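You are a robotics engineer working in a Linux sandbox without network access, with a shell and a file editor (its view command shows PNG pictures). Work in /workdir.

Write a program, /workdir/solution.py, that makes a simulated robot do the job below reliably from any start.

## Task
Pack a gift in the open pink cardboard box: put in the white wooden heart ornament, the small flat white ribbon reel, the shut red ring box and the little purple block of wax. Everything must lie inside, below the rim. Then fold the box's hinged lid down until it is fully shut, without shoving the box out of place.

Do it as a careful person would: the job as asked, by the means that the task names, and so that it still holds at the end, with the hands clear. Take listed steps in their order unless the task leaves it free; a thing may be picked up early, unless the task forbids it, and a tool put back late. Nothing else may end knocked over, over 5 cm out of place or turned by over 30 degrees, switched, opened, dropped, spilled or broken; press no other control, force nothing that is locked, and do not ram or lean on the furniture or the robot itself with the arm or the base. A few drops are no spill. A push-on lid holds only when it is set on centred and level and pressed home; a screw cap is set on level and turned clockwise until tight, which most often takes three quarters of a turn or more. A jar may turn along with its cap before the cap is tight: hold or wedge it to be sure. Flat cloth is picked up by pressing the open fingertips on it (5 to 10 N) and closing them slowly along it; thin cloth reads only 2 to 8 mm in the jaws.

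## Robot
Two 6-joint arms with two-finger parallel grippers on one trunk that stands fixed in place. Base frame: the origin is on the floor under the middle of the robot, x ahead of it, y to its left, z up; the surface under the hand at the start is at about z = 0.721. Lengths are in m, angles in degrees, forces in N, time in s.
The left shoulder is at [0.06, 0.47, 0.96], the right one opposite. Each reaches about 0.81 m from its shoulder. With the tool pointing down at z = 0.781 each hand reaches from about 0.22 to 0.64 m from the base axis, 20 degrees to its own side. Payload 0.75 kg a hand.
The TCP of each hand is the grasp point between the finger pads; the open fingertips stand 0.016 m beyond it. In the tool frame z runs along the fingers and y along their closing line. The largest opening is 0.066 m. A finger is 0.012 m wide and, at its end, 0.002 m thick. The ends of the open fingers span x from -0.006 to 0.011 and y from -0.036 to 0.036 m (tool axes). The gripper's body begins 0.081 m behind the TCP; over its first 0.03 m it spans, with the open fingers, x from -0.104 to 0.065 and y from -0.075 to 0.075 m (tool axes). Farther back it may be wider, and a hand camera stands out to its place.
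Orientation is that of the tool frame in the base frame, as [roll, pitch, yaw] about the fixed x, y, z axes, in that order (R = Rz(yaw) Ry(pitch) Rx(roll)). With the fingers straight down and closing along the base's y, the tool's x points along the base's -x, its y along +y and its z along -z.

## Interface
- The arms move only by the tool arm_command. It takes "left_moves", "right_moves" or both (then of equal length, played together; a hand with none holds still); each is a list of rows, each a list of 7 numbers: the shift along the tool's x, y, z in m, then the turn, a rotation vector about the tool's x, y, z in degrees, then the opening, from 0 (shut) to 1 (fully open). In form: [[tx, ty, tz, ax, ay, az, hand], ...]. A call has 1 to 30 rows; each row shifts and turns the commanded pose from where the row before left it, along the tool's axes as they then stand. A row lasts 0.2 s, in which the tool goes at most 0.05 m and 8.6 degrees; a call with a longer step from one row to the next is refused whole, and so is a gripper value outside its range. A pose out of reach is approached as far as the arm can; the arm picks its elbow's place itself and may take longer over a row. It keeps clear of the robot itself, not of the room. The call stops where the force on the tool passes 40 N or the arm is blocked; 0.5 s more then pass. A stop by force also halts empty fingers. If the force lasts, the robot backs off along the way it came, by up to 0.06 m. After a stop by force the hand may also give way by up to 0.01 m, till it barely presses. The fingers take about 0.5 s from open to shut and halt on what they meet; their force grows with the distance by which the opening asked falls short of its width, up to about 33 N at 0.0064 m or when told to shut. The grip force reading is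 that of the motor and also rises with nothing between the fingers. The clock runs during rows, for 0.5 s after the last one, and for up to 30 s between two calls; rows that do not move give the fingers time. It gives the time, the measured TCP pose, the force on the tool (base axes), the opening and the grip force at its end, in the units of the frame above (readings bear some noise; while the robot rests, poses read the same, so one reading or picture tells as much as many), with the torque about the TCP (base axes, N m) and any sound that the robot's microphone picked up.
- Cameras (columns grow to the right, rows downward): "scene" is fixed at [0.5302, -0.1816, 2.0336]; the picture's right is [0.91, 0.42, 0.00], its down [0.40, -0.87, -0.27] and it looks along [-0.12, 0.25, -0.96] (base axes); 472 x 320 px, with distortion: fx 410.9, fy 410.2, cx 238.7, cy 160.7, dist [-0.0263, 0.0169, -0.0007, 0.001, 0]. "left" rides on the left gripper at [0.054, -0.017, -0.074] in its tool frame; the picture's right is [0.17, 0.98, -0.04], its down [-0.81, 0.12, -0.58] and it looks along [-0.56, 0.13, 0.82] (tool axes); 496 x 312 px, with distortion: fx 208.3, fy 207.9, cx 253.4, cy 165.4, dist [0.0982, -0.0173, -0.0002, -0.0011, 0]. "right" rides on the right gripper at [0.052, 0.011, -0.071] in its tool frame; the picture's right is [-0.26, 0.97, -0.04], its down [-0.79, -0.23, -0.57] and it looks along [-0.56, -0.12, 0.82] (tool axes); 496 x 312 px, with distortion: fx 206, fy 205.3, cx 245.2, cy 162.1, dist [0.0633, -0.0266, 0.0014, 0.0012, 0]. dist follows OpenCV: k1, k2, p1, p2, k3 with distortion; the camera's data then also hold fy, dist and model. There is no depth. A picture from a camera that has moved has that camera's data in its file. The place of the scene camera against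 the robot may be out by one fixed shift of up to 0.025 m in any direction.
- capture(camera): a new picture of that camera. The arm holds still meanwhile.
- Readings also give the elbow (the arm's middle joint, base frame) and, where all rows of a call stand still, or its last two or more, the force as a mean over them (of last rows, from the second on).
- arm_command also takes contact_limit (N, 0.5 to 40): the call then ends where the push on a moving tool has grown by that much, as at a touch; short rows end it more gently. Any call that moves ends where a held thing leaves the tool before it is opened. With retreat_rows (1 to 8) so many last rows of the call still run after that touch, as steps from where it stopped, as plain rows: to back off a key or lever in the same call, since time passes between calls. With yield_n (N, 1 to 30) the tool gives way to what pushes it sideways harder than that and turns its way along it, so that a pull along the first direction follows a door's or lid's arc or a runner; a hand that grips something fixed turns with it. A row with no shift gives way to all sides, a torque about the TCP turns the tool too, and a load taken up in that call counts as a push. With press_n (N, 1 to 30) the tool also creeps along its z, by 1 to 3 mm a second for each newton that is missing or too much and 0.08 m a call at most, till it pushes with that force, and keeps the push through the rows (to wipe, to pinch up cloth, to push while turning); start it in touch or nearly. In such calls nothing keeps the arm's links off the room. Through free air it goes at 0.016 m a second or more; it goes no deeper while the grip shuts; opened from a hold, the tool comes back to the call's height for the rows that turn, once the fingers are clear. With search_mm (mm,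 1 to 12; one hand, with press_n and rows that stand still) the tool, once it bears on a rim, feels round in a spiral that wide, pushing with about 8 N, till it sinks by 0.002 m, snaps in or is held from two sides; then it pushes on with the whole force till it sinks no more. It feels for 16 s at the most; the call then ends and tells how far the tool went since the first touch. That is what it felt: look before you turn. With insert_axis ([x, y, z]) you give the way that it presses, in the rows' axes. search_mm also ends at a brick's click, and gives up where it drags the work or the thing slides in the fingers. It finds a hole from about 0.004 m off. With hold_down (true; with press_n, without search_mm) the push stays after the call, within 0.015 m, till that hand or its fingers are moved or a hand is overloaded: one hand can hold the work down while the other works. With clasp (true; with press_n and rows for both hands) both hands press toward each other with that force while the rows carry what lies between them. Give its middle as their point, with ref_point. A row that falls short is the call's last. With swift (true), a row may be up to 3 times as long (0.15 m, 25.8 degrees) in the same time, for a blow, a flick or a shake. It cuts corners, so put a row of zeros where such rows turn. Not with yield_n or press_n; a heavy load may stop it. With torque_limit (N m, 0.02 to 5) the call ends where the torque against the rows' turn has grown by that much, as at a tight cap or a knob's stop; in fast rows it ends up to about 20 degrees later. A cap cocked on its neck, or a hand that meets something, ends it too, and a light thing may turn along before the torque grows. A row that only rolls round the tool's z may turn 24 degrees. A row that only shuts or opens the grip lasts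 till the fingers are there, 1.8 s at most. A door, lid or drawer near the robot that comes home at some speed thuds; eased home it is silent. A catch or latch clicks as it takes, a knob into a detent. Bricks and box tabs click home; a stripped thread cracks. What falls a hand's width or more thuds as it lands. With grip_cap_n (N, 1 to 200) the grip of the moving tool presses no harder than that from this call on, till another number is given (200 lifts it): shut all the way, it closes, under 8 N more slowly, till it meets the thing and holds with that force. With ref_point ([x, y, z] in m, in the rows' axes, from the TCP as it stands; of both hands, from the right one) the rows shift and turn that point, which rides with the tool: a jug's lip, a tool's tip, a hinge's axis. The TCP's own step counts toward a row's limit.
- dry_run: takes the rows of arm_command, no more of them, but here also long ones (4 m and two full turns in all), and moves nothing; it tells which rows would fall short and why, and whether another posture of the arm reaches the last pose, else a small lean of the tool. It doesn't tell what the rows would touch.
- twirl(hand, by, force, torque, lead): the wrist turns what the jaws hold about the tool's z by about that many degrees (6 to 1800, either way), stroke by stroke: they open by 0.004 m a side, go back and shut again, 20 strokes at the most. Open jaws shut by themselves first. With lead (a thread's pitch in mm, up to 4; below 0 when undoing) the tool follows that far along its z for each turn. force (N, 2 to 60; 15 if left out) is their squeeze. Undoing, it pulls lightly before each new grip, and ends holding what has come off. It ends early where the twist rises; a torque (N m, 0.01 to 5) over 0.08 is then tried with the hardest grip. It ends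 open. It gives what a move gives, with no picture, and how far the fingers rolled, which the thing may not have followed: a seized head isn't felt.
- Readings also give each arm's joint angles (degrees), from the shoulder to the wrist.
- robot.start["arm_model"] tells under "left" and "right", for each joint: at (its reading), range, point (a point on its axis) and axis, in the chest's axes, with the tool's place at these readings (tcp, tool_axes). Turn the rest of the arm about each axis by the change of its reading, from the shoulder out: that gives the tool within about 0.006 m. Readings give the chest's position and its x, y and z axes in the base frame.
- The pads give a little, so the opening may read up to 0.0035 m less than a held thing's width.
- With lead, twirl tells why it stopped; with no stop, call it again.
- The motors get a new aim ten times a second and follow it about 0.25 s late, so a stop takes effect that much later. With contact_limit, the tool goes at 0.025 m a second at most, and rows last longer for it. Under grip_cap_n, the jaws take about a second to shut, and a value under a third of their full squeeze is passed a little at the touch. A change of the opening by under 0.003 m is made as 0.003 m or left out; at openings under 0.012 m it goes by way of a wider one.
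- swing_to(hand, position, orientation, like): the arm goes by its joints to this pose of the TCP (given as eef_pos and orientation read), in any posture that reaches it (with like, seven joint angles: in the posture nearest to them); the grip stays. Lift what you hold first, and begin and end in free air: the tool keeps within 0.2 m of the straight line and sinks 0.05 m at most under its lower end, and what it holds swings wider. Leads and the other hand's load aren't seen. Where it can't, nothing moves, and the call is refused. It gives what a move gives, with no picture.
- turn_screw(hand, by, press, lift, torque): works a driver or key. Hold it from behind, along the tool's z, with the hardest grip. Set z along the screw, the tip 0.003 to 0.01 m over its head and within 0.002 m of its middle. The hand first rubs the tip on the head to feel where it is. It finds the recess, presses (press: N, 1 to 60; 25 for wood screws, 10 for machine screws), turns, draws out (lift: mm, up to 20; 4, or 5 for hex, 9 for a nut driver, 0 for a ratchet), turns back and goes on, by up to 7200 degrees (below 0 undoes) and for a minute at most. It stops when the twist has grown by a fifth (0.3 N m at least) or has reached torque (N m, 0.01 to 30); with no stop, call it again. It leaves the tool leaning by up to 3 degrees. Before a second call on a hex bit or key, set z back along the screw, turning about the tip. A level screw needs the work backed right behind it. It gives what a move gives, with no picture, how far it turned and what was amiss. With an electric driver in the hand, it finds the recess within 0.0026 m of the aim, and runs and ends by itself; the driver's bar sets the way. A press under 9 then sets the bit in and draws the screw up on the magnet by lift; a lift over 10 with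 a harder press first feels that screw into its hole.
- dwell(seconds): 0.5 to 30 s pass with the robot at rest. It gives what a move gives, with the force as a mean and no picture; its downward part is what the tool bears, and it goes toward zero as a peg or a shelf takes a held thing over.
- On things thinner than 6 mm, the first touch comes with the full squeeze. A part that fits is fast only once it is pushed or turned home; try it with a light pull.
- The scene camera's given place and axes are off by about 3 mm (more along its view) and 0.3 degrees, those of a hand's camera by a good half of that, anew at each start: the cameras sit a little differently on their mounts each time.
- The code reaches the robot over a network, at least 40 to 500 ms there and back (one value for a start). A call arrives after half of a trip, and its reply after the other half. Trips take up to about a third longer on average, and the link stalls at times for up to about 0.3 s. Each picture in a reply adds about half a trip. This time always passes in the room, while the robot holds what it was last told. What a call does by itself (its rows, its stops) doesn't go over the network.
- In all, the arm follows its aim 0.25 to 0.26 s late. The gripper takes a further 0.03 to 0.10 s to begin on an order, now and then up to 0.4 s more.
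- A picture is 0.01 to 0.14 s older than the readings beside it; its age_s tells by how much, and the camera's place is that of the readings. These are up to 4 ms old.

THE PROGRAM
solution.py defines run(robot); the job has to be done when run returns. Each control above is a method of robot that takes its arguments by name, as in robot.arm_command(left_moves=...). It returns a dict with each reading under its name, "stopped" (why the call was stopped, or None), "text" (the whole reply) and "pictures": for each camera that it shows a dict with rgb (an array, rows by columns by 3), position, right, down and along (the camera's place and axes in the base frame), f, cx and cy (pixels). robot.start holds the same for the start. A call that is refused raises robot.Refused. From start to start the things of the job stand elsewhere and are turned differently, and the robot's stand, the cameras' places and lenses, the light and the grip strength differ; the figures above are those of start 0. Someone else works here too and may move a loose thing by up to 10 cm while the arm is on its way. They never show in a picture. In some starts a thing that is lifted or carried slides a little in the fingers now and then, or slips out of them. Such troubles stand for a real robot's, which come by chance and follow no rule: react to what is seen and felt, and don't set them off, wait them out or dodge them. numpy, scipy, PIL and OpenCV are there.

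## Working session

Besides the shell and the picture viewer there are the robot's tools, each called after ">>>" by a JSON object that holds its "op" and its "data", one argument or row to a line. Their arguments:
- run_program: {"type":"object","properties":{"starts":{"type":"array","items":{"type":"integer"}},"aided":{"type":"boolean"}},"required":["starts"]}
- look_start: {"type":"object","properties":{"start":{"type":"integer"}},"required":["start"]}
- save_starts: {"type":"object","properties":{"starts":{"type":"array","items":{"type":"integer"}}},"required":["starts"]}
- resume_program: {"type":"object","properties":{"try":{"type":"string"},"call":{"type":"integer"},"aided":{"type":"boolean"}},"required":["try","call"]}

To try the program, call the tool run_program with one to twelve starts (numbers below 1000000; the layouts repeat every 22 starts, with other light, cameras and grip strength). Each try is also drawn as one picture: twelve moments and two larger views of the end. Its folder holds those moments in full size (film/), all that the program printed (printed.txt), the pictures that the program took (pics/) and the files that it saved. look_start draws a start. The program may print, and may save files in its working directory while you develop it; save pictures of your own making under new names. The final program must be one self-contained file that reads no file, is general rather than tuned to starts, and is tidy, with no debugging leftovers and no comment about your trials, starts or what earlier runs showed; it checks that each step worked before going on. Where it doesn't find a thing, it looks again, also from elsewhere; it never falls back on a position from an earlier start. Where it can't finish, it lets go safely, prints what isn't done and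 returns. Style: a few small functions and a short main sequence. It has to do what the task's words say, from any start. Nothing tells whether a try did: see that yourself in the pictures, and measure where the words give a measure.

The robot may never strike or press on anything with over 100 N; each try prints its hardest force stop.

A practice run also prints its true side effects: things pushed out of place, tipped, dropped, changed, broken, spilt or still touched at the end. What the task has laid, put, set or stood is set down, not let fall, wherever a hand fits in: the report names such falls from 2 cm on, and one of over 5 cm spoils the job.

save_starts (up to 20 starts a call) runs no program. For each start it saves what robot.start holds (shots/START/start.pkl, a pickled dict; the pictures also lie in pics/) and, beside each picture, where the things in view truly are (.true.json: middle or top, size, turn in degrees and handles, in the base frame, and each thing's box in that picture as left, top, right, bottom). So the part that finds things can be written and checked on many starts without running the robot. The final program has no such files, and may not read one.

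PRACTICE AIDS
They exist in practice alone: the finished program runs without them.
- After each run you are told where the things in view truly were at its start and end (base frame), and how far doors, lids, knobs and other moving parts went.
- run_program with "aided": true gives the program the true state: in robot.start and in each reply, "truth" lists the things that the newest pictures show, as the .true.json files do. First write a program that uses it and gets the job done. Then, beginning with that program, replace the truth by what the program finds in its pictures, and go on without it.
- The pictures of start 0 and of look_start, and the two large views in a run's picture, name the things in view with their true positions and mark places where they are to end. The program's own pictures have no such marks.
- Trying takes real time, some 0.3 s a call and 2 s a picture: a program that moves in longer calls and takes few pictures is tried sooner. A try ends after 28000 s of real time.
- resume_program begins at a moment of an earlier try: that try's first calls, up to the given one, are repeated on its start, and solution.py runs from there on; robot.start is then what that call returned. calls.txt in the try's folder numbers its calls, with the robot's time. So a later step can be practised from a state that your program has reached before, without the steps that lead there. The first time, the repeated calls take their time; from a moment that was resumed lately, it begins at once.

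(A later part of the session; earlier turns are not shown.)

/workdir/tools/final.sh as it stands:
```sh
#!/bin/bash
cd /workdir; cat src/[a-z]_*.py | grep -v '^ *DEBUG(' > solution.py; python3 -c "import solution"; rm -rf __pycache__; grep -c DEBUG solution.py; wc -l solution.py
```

```bash
cd /workdir; cat src/e_path.py src/f_arm.py
```

```text
def route(world, side, start, goal, spheres, laden):
    """A smooth path of postures that keeps clear of everything, and keeps a load level, low and over free table."""
    t = np.linspace(0, 1, 101)[:, None]
    curve = np.hstack([(1 - t) ** 3, 3 * t * (1 - t) ** 2, 3 * t ** 2 * (1 - t), t ** 3])

    def cost(controls):
        q = curve[2::3] @ controls
        risk = hazard(world, *arm_spheres(side, q, spheres), world.packed, True) + np.minimum(strain(q), 100)
        poses = forward(side, q)
        tcp, height = poses[..., :3, 3], poses[..., 2, 3] - world.table
        if laden:
            astray = np.minimum(world.inland(tcp), world.room[(*cell(tcp), 1)]) < 0.03
            manner = 2 * height + 0.4 * astray + 2 * (1 - poses[..., 2, :3] @ forward(side, goal)[2, :3])
        else:
            manner = 4 * np.maximum(0.3 - height, 0) * norm(tcp[:, -1] - tcp[:, 0])[:, None]
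        length = 0.3 * norm(np.diff(tcp, axis=1)) + 0.05 * norm(np.diff(q, axis=1))
        return risk.max(1) + (risk + manner).mean(1) + length.sum(1)

    even = np.linspace(start, goal, 4)
    folded = np.c_[np.array([start, start, goal, goal])[:, 0], np.tile(HOME[side][1:5], (4, 1)), even[:, 5]]
    folds = np.linspace(0, 1.3, 6)
    trials = even + grid([0], folds, folds, [0])[..., None] * (folded - even)
    for width in (25, 15, 12, 9, 6, 4):
        best = trials[np.argsort(chunked(cost, trials, 15))[:4]]
        nudges = RNG.normal(size=(4, 20, 4, 6)) * width * DEG * np.array([0, 1, 1, 0])[:, None]
        trials = np.r_[best, (best[:, None] + nudges).reshape(-1, 4, 6)]
    path = curve @ trials[np.argmin(chunked(cost, trials, 15))]
    risk = hazard(world, *arm_spheres(side, path, spheres), world.packed, True)
    DEBUG("route", risk[0], risk.max(), risk[-1])
    return path if risk.max() < max(risk[0], risk[-1], 0.5) + 0.2 else None


def in_sight(world, view, camera, points, reach, without=()):
    """0 to 1: how well a picture like this view would show each point from this pose of its camera."""
    shown = view.at(view.open, view.pixels(apply(np.linalg.inv(camera), points))) > 0
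    shown &= first_hit(camera[:3, 3], points, world.blocks(without)) > 0.98
    return shown * np.minimum(reach / norm(points - camera[:3, 3]), 1) ** 2


def viewpoint(world, view, start, points, worth, reach, without=()):
    """A safe posture from which a hand's camera sees as much of the points' worth as it can, from about this far."""
    side, count = view.camera, 4000
    spin, slant, roll, aside, pitch = RNG.uniform((-180, 0, -180, -25, -27), (180, 50, 180, 25, -5), (count, 5)).T * DEG
    R = turn(2, spin) @ turn(0, np.pi + slant) @ turn(2, roll)
    aims = points[RNG.choice(len(points), count, p=worth / worth.sum())]
    cameras = frame(R @ turn(1, aside) @ turn(0, pitch), aims - R[:, :, 2] * reach * RNG.uniform(0.8, 1.3, (count, 1)))
    poses = cameras @ np.linalg.inv(view.mount)
    q = inverse(side, poses)
    cost = pose_costs(world, side, poses, hand_spheres(side, FULL), extra=0.03 * norm(q - start), wide=True)
    best = [i for i in np.argsort(cost)[:250] if cost[i] < 0.5]
    if not best:
        return start
    seen = np.array([in_sight(world, view, cameras[i], points, reach, without) @ worth for i in best])
    return q[best[np.argmin(cost[best] - seen / max(seen.max(), 1e-9))]]


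TIP, TIP_RADIUS, RUN_UP = np.array([0.004, 0, 0.011]), 0.006, 11 * DEG
# The least and the most for a way to push the lid: how far out on the open lid, what share less per radian of its turn, how far
# aside, the tool's yaw, tilt and spin, the share of the turn that it follows, and how far per radian it hooks round the edge.
WAYS = np.array([(0.12, 0.06, -0.079, -3.6, 0, -3.6, 0, -0.03), (0.275, 0.25, 0.079, 3.6, 100 * DEG, 3.6, 0.8, 0.04)])


def on_lid(world, angles, ways, gap=0.0):
    """Tool poses with the shut fingers behind the lid."""
    out, slide, aside, yaw, tilt, spin, along, hook = np.moveaxis(ways, -1, 0)
    box, rest = rigid(world.pose("box")), np.minimum(angles, world.lid)
    behind = CARD + TIP_RADIUS + gap + np.maximum(hook, 0) * rest
    spot = np.stack(np.broadcast_arrays(out * (1 - slide * (world.lid - rest)), aside, behind), -1)
    tip = apply(box @ frame(turn(1, -angles), HINGE), spot[..., None, :])[..., 0, :]
    R = box[:3, :3] @ turn(1, -along * angles) @ turn(2, yaw) @ turn(1, tilt) @ turn(2, spin) @ DOWN
    return frame(R, tip - R @ TIP)


def stroke_costs(world, side, ways, angles):
    """For each way and each of the lid's angles from the third on: the cost of pushing it that far and no farther."""
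    out, _, aside, _, tilt, _, _, hook = ways.T
    cost = 5 * (0.275 - out) + abs(aside) + (aside / 0.09) ** 8 + 0.05 * tilt + 25 * np.maximum(hook, 0)
    before, costs = inverse(side, on_lid(world, angles[0], ways)), []
    for angle in angles:
        q = inverse(side, shifted(on_lid(world, angle, ways), -0.015 * UP))
        hopeless, before = (abs(q - before).max(1) > 40 * DEG) | (cost > 6), q
        cost = cost + 2 / len(angles) * pose_costs(world.with_lid(min(angle, world.lid)), side, on_lid(world, angle, ways, 0.012),
                                                   hand_spheres(side, 0)[4:], (), np.where(hopeless, np.inf, strain(q)), True)
        costs.append(cost + 2 * angle + 10 * (cost > 2.5))
    return np.array(costs[2:]).T


def plan_stroke(world, end):
    """The arm and the way that push the lid farthest toward this angle, and the lid's angles from first to last."""
    angles, strokes = np.r_[world.lid + RUN_UP, np.linspace(world.lid, end, int(abs(world.lid - end) / (9 * DEG)) + 2)], []
    for side in SHOULDER:
        ways = RNG.uniform(*WAYS, (40000, 8))
        for width in (0.1, 0.07, 0.04, 0.03):
            best = ways[np.argsort(stroke_costs(world, side, ways, angles).min(1))[:40]]
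            nudges = RNG.normal(size=(40, 40, 8)) * width * (WAYS[1] - WAYS[0])
            ways = np.r_[best, np.clip(best[:, None] + nudges, *WAYS).reshape(-1, 8)]
        costs = stroke_costs(world, side, ways, angles)
        way, last = np.unravel_index(np.argmin(costs), costs.shape)
        strokes.append((costs[way, last], side, ways[way], angles[:last + 3]))
    cost, *stroke = min(strokes, key=lambda stroke: stroke[0])
    DEBUG("stroke cost", cost)
    if cost > 10:
        raise Trouble("no way to reach the lid")
    return stroke
# ---------------------------------------------------------------- moving

# How far each joint stays off its command after turning down and after turning up, until it has been measured.
LAG = np.array([(0.2, 2.1, 0.8, 0.3, 0.2, 0.25), (-0.2, -0.4, -0.35, -0.3, -0.2, -0.25)]) * DEG
STRAIGHT = 50 * DEG
SQUEEZE = {"heart": 22, "reel": 15, "ring box": 22, "wax": 15}


def leverage(side, q):
    """Factors on the joints' lag: that of the shoulder grows with how far out the hand is."""
    T = forward(side, q)
    out = norm((T[..., :3, 3] - T[..., :3, 2] * HAND / 2 - SHOULDER[side])[..., :2])
    return np.where(np.arange(6) == 1, (out[..., None] + 0.03) / 0.5, 1)


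def paced(side, path, pace):
    """Postures along a path, one to a row, easing in and out; at a pace of 1 the rows are nearly as long as is allowed."""
    poses = forward(side, path)
    steps = np.linalg.inv(poses[:-1]) @ poses[1:]
    effort = np.maximum(norm(steps[:, :3, 3]) / 0.04, Rotation.from_matrix(steps[:, :3, :3]).magnitude() / (7 * DEG))
    effort = np.r_[0, np.cumsum(effort + 1e-9)]
    count = int(effort[-1] / pace) + 3
    speed = np.minimum(np.minimum(np.arange(count) + 1, count - np.arange(count)) / 3, 1)
    marks = np.r_[np.cumsum(speed) / speed.sum(), 1] * effort[-1]
    return np.array([np.interp(marks, effort, joint) for joint in path.T]).T


class Camera:
    """Takes pictures, and balances their colours by the first few, which show much of the table."""

    def __init__(self, robot, world, name):
        self.robot, self.world, self.name, self.whites, self.mount = robot, world, name, [], None
        if name in SHOULDER:
            picture = robot.start["pictures"][name]
            self.mount = np.linalg.inv(read_pose(robot.start, name)) @ camera_pose(picture)
            self.sample = View(picture, white_point(picture["rgb"]), name, self.mount, FULL)

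    def view(self, opening=FULL):
        picture = self.robot.capture(camera=self.name)["pictures"][self.name]
        self.whites.append(white_point(picture["rgb"]) if len(self.whites) < 4 else np.median(self.whites[:4], 0))
        view = View(picture, self.whites[-1], self.name, self.mount, opening)
        view.fitted = view.pose(self.world.x)
        return view


class Arm:
    """Moves an arm to true postures: its commands allow for the joints' offsets and lead them by their lag."""

    def __init__(self, robot, world, side):
        self.robot, self.world, self.side, self.camera = robot, world, side, Camera(robot, world, side)
        self.reply, self.lag, self.opening, self.upset = robot.start, LAG.copy(), FULL, True
        self.held = self.grasp = self.exit = None
        self.aim = forward(side, self.q - LAG.mean(0) * leverage(side, self.q))

    @property
    def q(self):
        return inverse(self.side, read_pose(self.reply, self.side)) + self.world.x[SLOT[self.side]]

    @property
    def pose(self):
        return forward(self.side, self.q)

    @property
    def width(self):
        return self.reply[self.side + "_grip_width"]

    @property
    def spheres(self):
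        return carrying(self.side, self.held, self.grasp, sag(self.held)) if self.held else hand_spheres(self.side, self.opening)

    def send(self, aims, **options):
        """Command these tool poses, one to a row."""
        for part in np.split(aims, range(30, len(aims), 30)):
            steps = np.linalg.inv(np.r_[[self.aim], part[:-1]]) @ part
            turns = Rotation.from_matrix(steps[:, :3, :3]).as_rotvec(degrees=True)
            rows = np.c_[steps[:, :3, 3], turns, np.full(len(part), self.opening / FULL)]
            self.reply = self.robot.arm_command(**{self.side + "_moves": rows.tolist()}, **options)
            self.aim = part[-1]
            if self.reply["stopped"]:
                self.aim, self.upset = read_pose(self.reply, self.side), True
            if self.held and (self.width < 0.008 or "left the tool" in str(self.reply["stopped"])):
                lost, self.held = self.held.name, None
                self.world.misplace(lost)
                raise Trouble(f"the {lost} slipped out of the fingers")
            if self.reply["stopped"]:
                raise Trouble(self.reply["stopped"])

    def follow(self, path, pace=1.0, stalls=6):
        """Go along a dense path of postures, and learn the lag from where the arm comes to rest.
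        With the elbow nearly straight the joints' friction alone can read as a stop by force; then go on, more slowly."""
        offset, lever = self.world.x[SLOT[self.side]], leverage(self.side, path)
        commands, last, heading = [inverse(self.side, self.aim)], path[0], np.full(6, -1)
        lag = path[0] - offset - commands[0]
        for q, factor in zip(path[1:], lever[1:]):
            moved = abs(q - last) > 0.06 * DEG
            heading, last = np.where(moved, q > last, heading), np.where(moved, q, last)
            lag = np.where(moved, self.lag[heading, range(6)] * factor, lag)
            commands.append(q - offset - lag)
        try:
            self.send(forward(self.side, paced(self.side, np.array(commands), pace)))
        except Trouble as trouble:
            if "force" not in str(trouble) or self.q[2] > STRAIGHT or not stalls:
                raise
            return self.follow(np.r_[[self.q], path[np.argmin(norm(path - self.q)):]], min(pace, 0.4), stalls - 1)
        surprise = np.clip((self.q - path[-1]) / np.maximum(lever[-1], 0.7), -0.7 * DEG, 0.7 * DEG) * (heading >= 0)
        self.lag += surprise * np.where(heading == np.arange(2)[:, None], 1, 0.4)

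    def line(self, goal, pace=0.4):
        """Go straight to a tool pose."""
        start, t = self.pose, np.linspace(0, 1, 41)[:, None]
        swing = Rotation.from_matrix(start[:3, :3].T @ goal[:3, :3]).as_rotvec()
        R = start[:3, :3] @ Rotation.from_rotvec(t * swing).as_matrix()
        self.follow(inverse(self.side, frame(R, start[:3, 3] + t * (goal[:3, 3] - start[:3, 3]))), pace)

    def settle(self, goal, within, tries=3):
        """Creep up on a tool pose. Gives how far off the tool stays."""
        for _ in range(tries):
            if norm(self.pose[:3, 3] - goal[:3, 3]) > within:
                self.line(goal, 0.18)
        return norm(self.pose[:3, 3] - goal[:3, 3])

    def lower(self, goal, height):
        """Sink from this height over a tool pose toward it in short steps, until something bears the hand."""
        for rest in np.linspace(height, 0, int(height / 0.012) + 2)[1:]:
            self.line(shifted(goal, rest * UP), 0.25)
            DEBUG("lower", rest * 1e3, (self.pose - goal)[:3, 3] * 1e3, self.reply[self.side + "_force"])
            if self.pose[2, 3] - goal[2, 3] > rest + 0.007:
                return
        self.settle(goal, 0.004, 1)

    def travel(self, goal):
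        """Go to a posture by a free route."""
        for _ in range(4):
            path = route(self.world, self.side, self.q, goal, self.spheres, bool(self.held))
            if path is not None:
                return self.follow(path, 0.7 if self.held else 1)
        raise Trouble(f"no free route for the {self.side} arm")

    def fingers(self, opening, squeeze=15):
        self.opening = opening
        self.send(np.tile(self.aim, (5, 1, 1)), grip_cap_n=squeeze)

    def back_out(self):
        """Leave a tight place by the way that led into it."""
        if self.exit is not None:
            self.line(self.exit)
        self.exit = None

    def rehome(self):
        """Begin the commanded pose and the lag anew, for a stop or an obstacle leaves them in doubt."""
        home, self.upset = forward(self.side, HOME[self.side]), False
        angles = Rotation.from_matrix(home[:3, :3]).as_euler("xyz", degrees=True)
        self.reply = self.robot.swing_to(hand=self.side, position=home[:3, 3].tolist(), orientation=angles.tolist(),
                                         like=self.reply[self.side + "_joint angles"])
        self.aim, self.lag = home, LAG.copy()

    def park(self):
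        self.back_out()
        if abs(self.q - HOME[self.side]).max() > 12 * DEG:
            self.travel(HOME[self.side])
        if self.upset:
            self.rehome()
        if self.opening < FULL:
            self.fingers(FULL)

    def look(self):
        """Correct the estimate by a picture from the hand. Gives the view and how well each body in it matched."""
        view = self.camera.view(self.width)
        for corners in SOLIDS[self.held.name] if self.held else ():
            view.blank(apply(np.linalg.inv(self.grasp @ view.mount), corners + 0.2 * (corners - corners.mean(0))), view.open)
        return view, observe(self.world, view)

    def look_at(self, points, worth, reach, without=()):
        """Look from where the most of the points' worth is in sight. What has been seen is worth less afterwards."""
        self.travel(viewpoint(self.world, self.camera.sample, self.q, points, worth, reach, without))
        view, matches = self.look()
        worth *= 1 - 0.8 * in_sight(self.world, view, view.fitted, points, reach, without)
        return view, matches


class Crew:
    """The arms, the scene camera and what they have found out."""

    def __init__(self, robot):
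        self.robot, self.world, self.doubted = robot, World(), np.inf
        self.scene, self.arms = Camera(robot, self.world, "scene"), [Arm(robot, self.world, side) for side in SHOULDER]

    def arm(self, side):
        """This arm, once the other one is out of its way."""
        other, arm = sorted(self.arms, key=lambda arm: arm.side == side)
        other.park()
        return arm

    def overview(self):
        """The scene camera's view, without what the arms hide."""
        view = self.scene.view()
        for arm in self.arms:
            centres, radii = arm_spheres(arm.side, arm.q, arm.spheres)
            for centre, radius in zip(apply(np.linalg.inv(view.fitted), centres), radii):
                view.blank(cuboid(centre - radius, centre + radius), view.open, 7)
        return view

    def nearest(self, name):
        return self.arm(min(SHOULDER, key=lambda side: norm((SHOULDER[side] - self.world.spot(name))[:2])))
```

```bash
cd /workdir; bash tools/final.sh; cp solution.py /tmp/final_v3.py; md5sum solution.py; python3 -m pyflakes solution.py 2>&1 | head; grep -n "truth\|open(" solution.py
```

```text
0
1697 solution.py
349226ddf6fc85c298013df2ca4b24ac  solution.py
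python3.13: No module named pyflakes
```

>>> {"op": "run_program", "data": {
  "starts": [440,441,442,443,444,445,446,447,448,449]
}}

```text
start 440: the program ran to its end; ended at 410 s after 185 calls; force stops 0; side effects: none; picture: runs/048_start440/film.png
truly, at the start (base frame, m): heart ornament middle [0.322, -0.046, 0.763], turned -33.0 degrees; shoe box middle [0.645, 0.192, 0.769], turned 164.0 degrees; ribbon reel middle [0.294, 0.062, 0.728], turned 72.0 degrees; ring box middle [0.426, 0.257, 0.731], turned 92.0 degrees; wax melt middle [0.308, 0.285, 0.728], turned -173.0 degrees; shoe box lid middle [0.599, 0.032, 0.967], turned to 98.0 degrees (shut 0.0, open 105.0); punch lever middle [0.34, -0.246, 0.919], turned to -0.0 degrees (shut 0.0, open 35.0); punch ram middle [0.339, -0.197, 0.81], slid to -0.0 (shut 0.0, open 0.016)
truly, at the end (base frame, m): shoe box middle [0.646, 0.192, 0.769], turned 164.0 degrees; shoe box lid middle [0.648, 0.199, 0.818], turned to -0.0 degrees (shut 0.0, open 105.0); punch lever middle [0.34, -0.246, 0.919], turned to -0.0 degrees (shut 0.0, open 35.0)
truly, parts that move: shoe box lid turns from 0 (shut) to 105 (open) degrees: 98 at the start, -0 to 98 on the way, -0 at the end; punch lever turns from 0 (shut) to 35 (open) degrees: -0 at the start, -0 to -0 on the way, -0 at the end; punch ram slides from 0 (shut) to 16 (open) mm: -0 at the start, -0 to -0 on the way, -0 at the end; ring box lid turns from 0 (shut) to 105 (open) degrees: -0 at the start, -0 to -0 on the way, -0 at the end; label printer lid turns from 0 (shut) to 105 (open) degrees: -0 at the start, -0 to -0 on the way, -0 at the end; counting money box lid turns from 0 (shut) to 105 (open) degrees: -0 at the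 start, -0 to -0 on the way, -0 at the end; label printer print button slides from 0 (shut) to 3 (open) mm: -0 at the start, -0 to -0 on the way, -0 at the end; label printer power button slides from 0 (shut) to 3 (open) mm: -0 at the start, -0 to -0 on the way, -0 at the end

start 441: the program ran to its end; ended at 746 s after 278 calls; force stops 0; side effects: none; picture: runs/048_start441/film.png
truly, at the start (base frame, m): heart ornament middle [0.675, -0.159, 0.761], turned -116.0 degrees; shoe box middle [0.651, 0.133, 0.767], turned 152.0 degrees; ribbon reel middle [0.609, -0.132, 0.727], turned 39.0 degrees; ring box middle [0.472, -0.031, 0.73], turned -174.0 degrees; wax melt middle [0.433, 0.155, 0.727], turned -154.0 degrees; shoe box lid middle [0.564, -0.031, 0.962], turned to 105.0 degrees (shut 0.0, open 105.0)
truly, at the end (base frame, m): shoe box middle [0.654, 0.132, 0.767], turned 152.0 degrees; shoe box lid middle [0.657, 0.138, 0.816], turned to -0.0 degrees (shut 0.0, open 105.0)
truly, parts that move: shoe box lid turns from 0 (shut) to 105 (open) degrees: 105 at the start, 0 to 105 on the way, -0 at the end; ring box lid turns from 0 (shut) to 105 (open) degrees: -0 at the start, -0 to -0 on the way, -0 at the end; punch lever turns from 0 (shut) to 35 (open) degrees: -0 at the start, -0 to -0 on the way, -0 at the end; punch ram slides from 0 (shut) to 16 (open) mm: -0 at the start, -0 to -0 on the way, -0 at the end; label printer lid turns from 0 (shut) to 105 (open) degrees: -0 at the start, -0 to -0 on the way, -0 at the end; counting money box lid turns from 0 (shut) to 105 (open) degrees: -0 at the start, -0 to -0 on the way, -0 at the end; label printer print button slides from 0 (shut) to 3 (open) mm: -0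 at the start, -0 to -0 on the way, -0 at the end; left armrest turns from 0 (shut) to 90 (open) degrees: -0 at the start, -0 to -0 on the way, -0 at the end

start 442: the program ran to its end; ended at 735 s after 318 calls; force stops 0; side effects: none; picture: runs/048_start442/film.png
truly, at the start (base frame, m): heart ornament middle [0.637, -0.179, 0.767], turned -173.0 degrees; shoe box middle [0.578, 0.15, 0.773], turned 160.0 degrees; ribbon reel middle [0.529, -0.142, 0.732], turned 165.0 degrees; ring box middle [0.461, -0.027, 0.735], turned -93.0 degrees; wax melt middle [0.407, 0.019, 0.732], turned 145.0 degrees; shoe box lid middle [0.516, -0.025, 0.967], turned to 105.0 degrees (shut 0.0, open 105.0)
truly, at the end (base frame, m): shoe box middle [0.578, 0.15, 0.773], turned 160.0 degrees; shoe box lid middle [0.58, 0.156, 0.822], turned to -0.0 degrees (shut 0.0, open 105.0)
truly, parts that move: shoe box lid turns from 0 (shut) to 105 (open) degrees: 105 at the start, -0 to 105 on the way, -0 at the end; ring box lid turns from 0 (shut) to 105 (open) degrees: -0 at the start, -0 to -0 on the way, -0 at the end; punch lever turns from 0 (shut) to 35 (open) degrees: -0 at the start, -0 to -0 on the way, -0 at the end; punch ram slides from 0 (shut) to 16 (open) mm: -0 at the start, -0 to -0 on the way, -0 at the end; label printer lid turns from 0 (shut) to 105 (open) degrees: -0 at the start, -0 to -0 on the way, -0 at the end; label printer print button slides from 0 (shut) to 3 (open) mm: -0 at the start, -0 to -0 on the way, -0 at the end; label printer power button slides from 0 (shut) to 3 (open) mm: -0 at the start, -0 to -0 on the way, -0 at the end; counting money box lid turns from 0 (shut) to 105 (open) degrees: -0 at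 the start, -0 to -0 on the way, -0 at the end
Trouble: the ring box is not where it was

start 443: the program ran to its end; ended at 521 s after 201 calls; force stops 0; side effects: none; picture: runs/048_start443/film.png
truly, at the start (base frame, m): heart ornament middle [0.304, -0.205, 0.754], turned -34.0 degrees; shoe box middle [0.566, 0.026, 0.76], turned -140.0 degrees; ribbon reel middle [0.284, -0.124, 0.719], turned -13.0 degrees; ring box middle [0.306, 0.006, 0.722], turned 65.0 degrees; wax melt middle [0.29, 0.141, 0.719], turned -40.0 degrees; shoe box lid middle [0.685, -0.116, 0.955], turned to 105.0 degrees (shut 0.0, open 105.0); punch lever middle [0.326, -0.447, 0.91], turned to -0.0 degrees (shut 0.0, open 35.0)
truly, at the end (base frame, m): shoe box middle [0.568, 0.024, 0.76], turned -140.0 degrees; shoe box lid middle [0.563, 0.029, 0.809], turned to -0.0 degrees (shut 0.0, open 105.0); punch lever middle [0.326, -0.447, 0.91], turned to -0.0 degrees (shut 0.0, open 35.0); punch ram middle [0.327, -0.399, 0.801], slid to -0.0 (shut 0.0, open 0.016)
truly, parts that move: shoe box lid turns from 0 (shut) to 105 (open) degrees: 105 at the start, -0 to 105 on the way, -0 at the end; punch lever turns from 0 (shut) to 35 (open) degrees: -0 at the start, -0 to -0 on the way, -0 at the end; punch ram slides from 0 (shut) to 16 (open) mm: -0 at the start, -0 to -0 on the way, -0 at the end; ring box lid turns from 0 (shut) to 105 (open) degrees: -0 at the start, -0 to -0 on the way, -0 at the end; label printer lid turns from 0 (shut) to 105 (open) degrees: -0 at the start, -0 to -0 on the way, -0 at the end; counting money box lid turns from 0 (shut) to 105 (open) degrees: -0 at the start, -0 to -0 on the way, -0 at the end; bobble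 remover power slides from 0 (shut) to 14 (open) mm: -0 at the start, -0 to -0 on the way, -0 at the end; label printer power button slides from 0 (shut) to 3 (open) mm: -0 at the start, -0 to -0 on the way, -0 at the end

start 444: the program ran to its end; ended at 476 s after 175 calls; force stops 0; side effects: none; picture: runs/048_start444/film.png
truly, at the start (base frame, m): heart ornament middle [0.548, 0.078, 0.757], turned -125.0 degrees; shoe box middle [0.448, 0.37, 0.763], turned -81.0 degrees; ribbon reel middle [0.404, 0.036, 0.723], turned 15.0 degrees; ring box middle [0.338, 0.092, 0.726], turned -55.0 degrees; wax melt middle [0.246, 0.199, 0.723], turned 41.0 degrees; shoe box lid middle [0.631, 0.398, 0.958], turned to 105.0 degrees (shut 0.0, open 105.0)
truly, at the end (base frame, m): shoe box middle [0.448, 0.37, 0.763], turned -81.0 degrees; shoe box lid middle [0.441, 0.369, 0.812], turned to -0.0 degrees (shut 0.0, open 105.0)
truly, parts that move: shoe box lid turns from 0 (shut) to 105 (open) degrees: 105 at the start, -0 to 105 on the way, -0 at the end; ring box lid turns from 0 (shut) to 105 (open) degrees: -0 at the start, -0 to -0 on the way, -0 at the end; label printer lid turns from 0 (shut) to 105 (open) degrees: -0 at the start, -0 to -0 on the way, -0 at the end; counting money box lid turns from 0 (shut) to 105 (open) degrees: -0 at the start, -0 to -0 on the way, -0 at the end; punch lever turns from 0 (shut) to 35 (open) degrees: -0 at the start, -0 to -0 on the way, -0 at the end; punch ram slides from 0 (shut) to 16 (open) mm: -0 at the start, -0 to -0 on the way, -0 at the end; label printer print button slides from 0 (shut) to 3 (open) mm: -0 at the start, -0 to -0 on the way, -0 at the end; label printer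 power button slides from 0 (shut) to 3 (open) mm: -0 at the start, -0 to -0 on the way, -0 at the end

start 445: the program ran to its end; ended at 431 s after 190 calls; force stops 0; side effects: none; picture: runs/048_start445/film.png
truly, at the start (base frame, m): heart ornament middle [0.363, -0.282, 0.759], turned 25.0 degrees; shoe box middle [0.513, 0.028, 0.765], turned -16.0 degrees; ribbon reel middle [0.44, -0.176, 0.724], turned 29.0 degrees; ring box middle [0.306, -0.105, 0.727], turned -155.0 degrees; wax melt middle [0.353, 0.059, 0.724], turned 158.0 degrees; shoe box lid middle [0.56, 0.195, 0.962], turned to 100.5 degrees (shut 0.0, open 105.0)
truly, at the end (base frame, m): shoe box middle [0.513, 0.029, 0.765], turned -16.0 degrees; shoe box lid middle [0.512, 0.022, 0.814], turned to -0.0 degrees (shut 0.0, open 105.0); punch lever middle [0.304, -0.492, 0.915], turned to -0.0 degrees (shut 0.0, open 35.0)
truly, parts that move: shoe box lid turns from 0 (shut) to 105 (open) degrees: 100.5 at the start, -0 to 100.6 on the way, -0 at the end; punch lever turns from 0 (shut) to 35 (open) degrees: -0 at the start, -0 to -0 on the way, -0 at the end; punch ram slides from 0 (shut) to 16 (open) mm: -0 at the start, -0 to -0 on the way, -0 at the end; ring box lid turns from 0 (shut) to 105 (open) degrees: -0 at the start, -0 to -0 on the way, -0 at the end; label printer lid turns from 0 (shut) to 105 (open) degrees: -0 at the start, -0 to -0 on the way, -0 at the end; counting money box lid turns from 0 (shut) to 105 (open) degrees: -0 at the start, -0 to -0 on the way, -0 at the end; label printer print button slides from 0 (shut) to 3 (open) mm: -0 at the start, -0 to -0 on the way, -0 at the end; bobble remover power slides from 0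 (shut) to 14 (open) mm: -0 at the start, -0 to -0 on the way, -0 at the end

start 446: the program ran to its end; ended at 635 s after 262 calls; force stops 2, the hardest at 40 N; side effects: none; picture: runs/048_start446/film.png
truly, at the start (base frame, m): heart ornament middle [0.696, -0.197, 0.768], turned -151.0 degrees; shoe box middle [0.606, 0.147, 0.774], turned 164.0 degrees; ribbon reel middle [0.41, 0.03, 0.734], turned 61.0 degrees; ring box middle [0.434, -0.058, 0.737], turned 177.0 degrees; wax melt middle [0.592, -0.168, 0.734], turned 46.0 degrees; shoe box lid middle [0.56, -0.013, 0.973], turned to 97.7 degrees (shut 0.0, open 105.0)
truly, at the end (base frame, m): shoe box middle [0.606, 0.146, 0.774], turned 163.0 degrees; shoe box lid middle [0.608, 0.153, 0.823], turned to -0.0 degrees (shut 0.0, open 105.0)
truly, parts that move: shoe box lid turns from 0 (shut) to 105 (open) degrees: 97.7 at the start, -0 to 97.8 on the way, -0 at the end; ring box lid turns from 0 (shut) to 105 (open) degrees: -0 at the start, -0 to -0 on the way, -0 at the end; punch lever turns from 0 (shut) to 35 (open) degrees: -0 at the start, -0 to -0 on the way, -0 at the end; label printer lid turns from 0 (shut) to 105 (open) degrees: -0 at the start, -0 to -0 on the way, -0 at the end; punch ram slides from 0 (shut) to 16 (open) mm: -0 at the start, -0 to -0 on the way, -0 at the end; counting money box lid turns from 0 (shut) to 105 (open) degrees: -0 at the start, -0 to -0 on the way, -0 at the end; label printer power button slides from 0 (shut) to 3 (open) mm: -0 at the start, -0 to -0 on the way, -0 at the end; label printer print button slides from 0 (shut) to 3 (open) mm: -0 at the start, -0 to -0 on the way, -0 at the end

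start 447: the program ran to its end; ended at 496 s after 222 calls; force stops 0; side effects: none; picture: runs/048_start447/film.png
truly, at the start (base frame, m): heart ornament middle [0.469, -0.269, 0.764], turned -156.0 degrees; shoe box middle [0.559, -0.014, 0.77], turned -33.0 degrees; ribbon reel middle [0.35, 0.086, 0.729], turned 158.0 degrees; ring box middle [0.35, -0.028, 0.732], turned -40.0 degrees; wax melt middle [0.305, -0.119, 0.729], turned -84.0 degrees; shoe box lid middle [0.659, 0.142, 0.965], turned to 105.0 degrees (shut 0.0, open 105.0); punch lever middle [0.305, -0.464, 0.92], turned to -0.0 degrees (shut 0.0, open 35.0); punch ram middle [0.31, -0.415, 0.811], slid to -0.0 (shut 0.0, open 0.016); label printer lid middle [0.442, -0.371, 0.792], turned to -0.0 degrees (shut 0.0, open 105.0); leather punch press middle [0.306, -0.453, 0.783], turned -7.0 degrees; label printer middle [0.439, -0.397, 0.753], turned -7.0 degrees; label printer print button middle [0.472, -0.455, 0.744], slid to -0.0 (shut 0.0, open 0.003)
truly, at the end (base frame, m): heart ornament middle [0.625, 0.042, 0.768], turned 165.0 degrees; shoe box middle [0.559, -0.014, 0.77], turned -33.0 degrees; shoe box lid middle [0.555, -0.02, 0.819], turned to -0.0 degrees (shut 0.0, open 105.0); punch lever middle [0.305, -0.464, 0.92], turned to -0.0 degrees (shut 0.0, open 35.0); punch ram middle [0.31, -0.415, 0.811], slid to -0.0 (shut 0.0, open 0.016)
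truly, parts that move: shoe box lid turns from 0 (shut) to 105 (open) degrees: 105 at the start, -0 to 105 on the way, -0 at the end; punch lever turns from 0 (shut) to 35 (open) degrees: -0 at the start, -0 to -0 on the way, -0 at the end; punch ram slides from 0 (shut) to 16 (open) mm: -0 at the start, -0 to -0 on the way, -0 at the end; label printer lid turns from 0 (shut) to 105 (open) degrees: -0 at the start, -0 to -0 on the way, -0 at the end; label printer print button slides from 0 (shut) to 3 (open) mm: -0 at the start, -0 to -0 on the way, -0 at the end; ring box lid turns from 0 (shut) to 105 (open) degrees: -0 at the start, -0 to -0 on the way, -0 at the end; counting money box lid turns from 0 (shut) to 105 (open) degrees: -0 at the start, -0 to -0 on the way, -0 at the end; label printer power button slides from 0 (shut) to 3 (open) mm: -0 at the start, -0 to -0 on the way, -0 at the end

start 448: the program ran to its end; ended at 584 s after 256 calls; force stops 0; side effects: none; picture: runs/048_start448/film.png
truly, at the start (base frame, m): heart ornament middle [0.432, -0.192, 0.766], turned -16.0 degrees; shoe box middle [0.536, -0.042, 0.773], turned 60.0 degrees; ribbon reel middle [0.356, -0.101, 0.732], turned 167.0 degrees; ring box middle [0.427, 0.173, 0.735], turned -22.0 degrees; wax melt middle [0.313, 0.181, 0.732], turned 85.0 degrees; shoe box lid middle [0.388, 0.042, 0.971], turned to 99.0 degrees (shut 0.0, open 105.0); punch lever middle [0.318, -0.399, 0.923], turned to -0.0 degrees (shut 0.0, open 35.0)
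truly, at the end (base frame, m): heart ornament middle [0.62, -0.069, 0.77], turned 31.0 degrees; shoe box middle [0.539, -0.041, 0.773], turned 61.0 degrees; ring box middle [0.57, -0.012, 0.739], turned 110.0 degrees; wax melt middle [0.477, 0.048, 0.736], turned 91.0 degrees; shoe box lid middle [0.545, -0.044, 0.822], turned to -0.0 degrees (shut 0.0, open 105.0); punch lever middle [0.318, -0.399, 0.923], turned to -0.0 degrees (shut 0.0, open 35.0)
truly, parts that move: shoe box lid turns from 0 (shut) to 105 (open) degrees: 99 at the start, 0 to 99 on the way, -0 at the end; punch lever turns from 0 (shut) to 35 (open) degrees: -0 at the start, -0 to -0 on the way, -0 at the end; punch ram slides from 0 (shut) to 16 (open) mm: -0 at the start, -0 to -0 on the way, -0 at the end; ring box lid turns from 0 (shut) to 105 (open) degrees: -0 at the start, -0 to -0 on the way, -0 at the end; label printer lid turns from 0 (shut) to 105 (open) degrees: -0 at the start, -0 to -0 on the way, -0 at the end; counting money box lid turns from 0 (shut) to 105 (open) degrees: -0 at the start, -0 to -0 on the way, -0 at the end; label printer print button slides from 0 (shut) to 3 (open) mm: -0 at the start, -0 to -0 on the way, -0 at the end; bobble remover power slides from 0 (shut) to 14 (open) mm: -0 at the start, -0 to -0 on the way, -0 at the end
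Trouble: the ring box slipped out of the fingers

start 449: the program ran to its end; ended at 771 s after 267 calls; force stops 0; side effects: none; picture: runs/048_start449/film.png
truly, at the start (base frame, m): heart ornament middle [0.466, -0.068, 0.762], turned -173.0 degrees; shoe box middle [0.643, 0.187, 0.768], turned -31.0 degrees; ribbon reel middle [0.304, 0.055, 0.727], turned 147.0 degrees; wax melt middle [0.312, 0.265, 0.727], turned -37.0 degrees; shoe box lid middle [0.732, 0.338, 0.965], turned to 101.4 degrees (shut 0.0, open 105.0); punch lever middle [0.326, -0.272, 0.918], turned to -0.0 degrees (shut 0.0, open 35.0); punch ram middle [0.329, -0.223, 0.809], slid to -0.0 (shut 0.0, open 0.016)
truly, at the end (base frame, m): shoe box middle [0.644, 0.186, 0.768], turned -30.0 degrees; shoe box lid middle [0.64, 0.18, 0.817], turned to -0.0 degrees (shut 0.0, open 105.0); punch lever middle [0.326, -0.272, 0.918], turned to -0.0 degrees (shut 0.0, open 35.0)
truly, parts that move: shoe box lid turns from 0 (shut) to 105 (open) degrees: 101.4 at the start, -0 to 101.4 on the way, -0 at the end; punch lever turns from 0 (shut) to 35 (open) degrees: -0 at the start, -0 to -0 on the way, -0 at the end; punch ram slides from 0 (shut) to 16 (open) mm: -0 at the start, -0 to -0 on the way, -0 at the end; counting money box lid turns from 0 (shut) to 105 (open) degrees: -0 at the start, -0 to -0 on the way, -0 at the end; label printer lid turns from 0 (shut) to 105 (open) degrees: -0 at the start, -0 to -0 on the way, -0 at the end; ring box lid turns from 0 (shut) to 105 (open) degrees: -0 at the start, -0 to -0 on the way, -0 at the end; counting money box clear button slides from 0 (shut) to 3 (open) mm: -0 at the start, -0 to -0 on the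 way, -0 at the end; label printer print button slides from 0 (shut) to 3 (open) mm: -0 at the start, -0 to -0 on the way, -0 at the end
Trouble: the reel is not where it was
Trouble: the reel is not where it was
Trouble: the reel is not where it was
```

```bash
cd /workdir; export OMP_NUM_THREADS=1; cat tools/contents.py; python3 tools/contents.py 048; ls runs/048_start446; head -5 runs/048_start446/calls.txt | cut -c1-250; grep -n -i "stop\|force" runs/048_start446/calls.txt | cut -c1-300 | head
```

```text
# per run: the last scene picture with the lid open (cropped to the box), the hand picture before it, and the last scene picture
import sys,glob,json,cv2,numpy as np
sys.path.insert(0,'/workdir/tools');from common import layout,proj
rows=[]
for d in sorted(glob.glob(f'/workdir/runs/{sys.argv[1]}*')):
    s=int(d.split('start')[1]);P=sorted(glob.glob(d+'/pics/*.png'));kind=''.join('s' if 'scene' in p else 'h' for p in P)
    i=kind.rindex('hhhhs')+4;j=kind.rindex('s')
    def crop(p):
        c=json.load(open(p[:-4]+'.json'));u=proj(c,layout(s)['shoe box']['centre'])
        return cv2.resize(cv2.getRectSubPix(cv2.imread(p),(140,140),tuple(map(float,u))),(190,190),interpolation=cv2.INTER_CUBIC)
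    r=np.hstack([crop(P[i]),cv2.resize(cv2.imread(P[i-int((sys.argv+[1])[2])]),(302,190),interpolation=cv2.INTER_AREA),crop(P[j])]);cv2.putText(r,str(s),(3,16),0,.6,(0,255,255),2);rows.append(r)
rows+=[rows[0]*0]*(len(rows)%2)
cv2.imwrite('/workdir/view/a.png',np.vstack([np.hstack(rows[k:k+2]) for k in range(0,len(rows),2)]))
calls.txt
film
film.png
pics
printed.txt
solution.py
1 1.7 s arm_command
2 3.4 s arm_command
3 4.4 s swing_to
4 5.3 s swing_to
5 5.6 s capture
```

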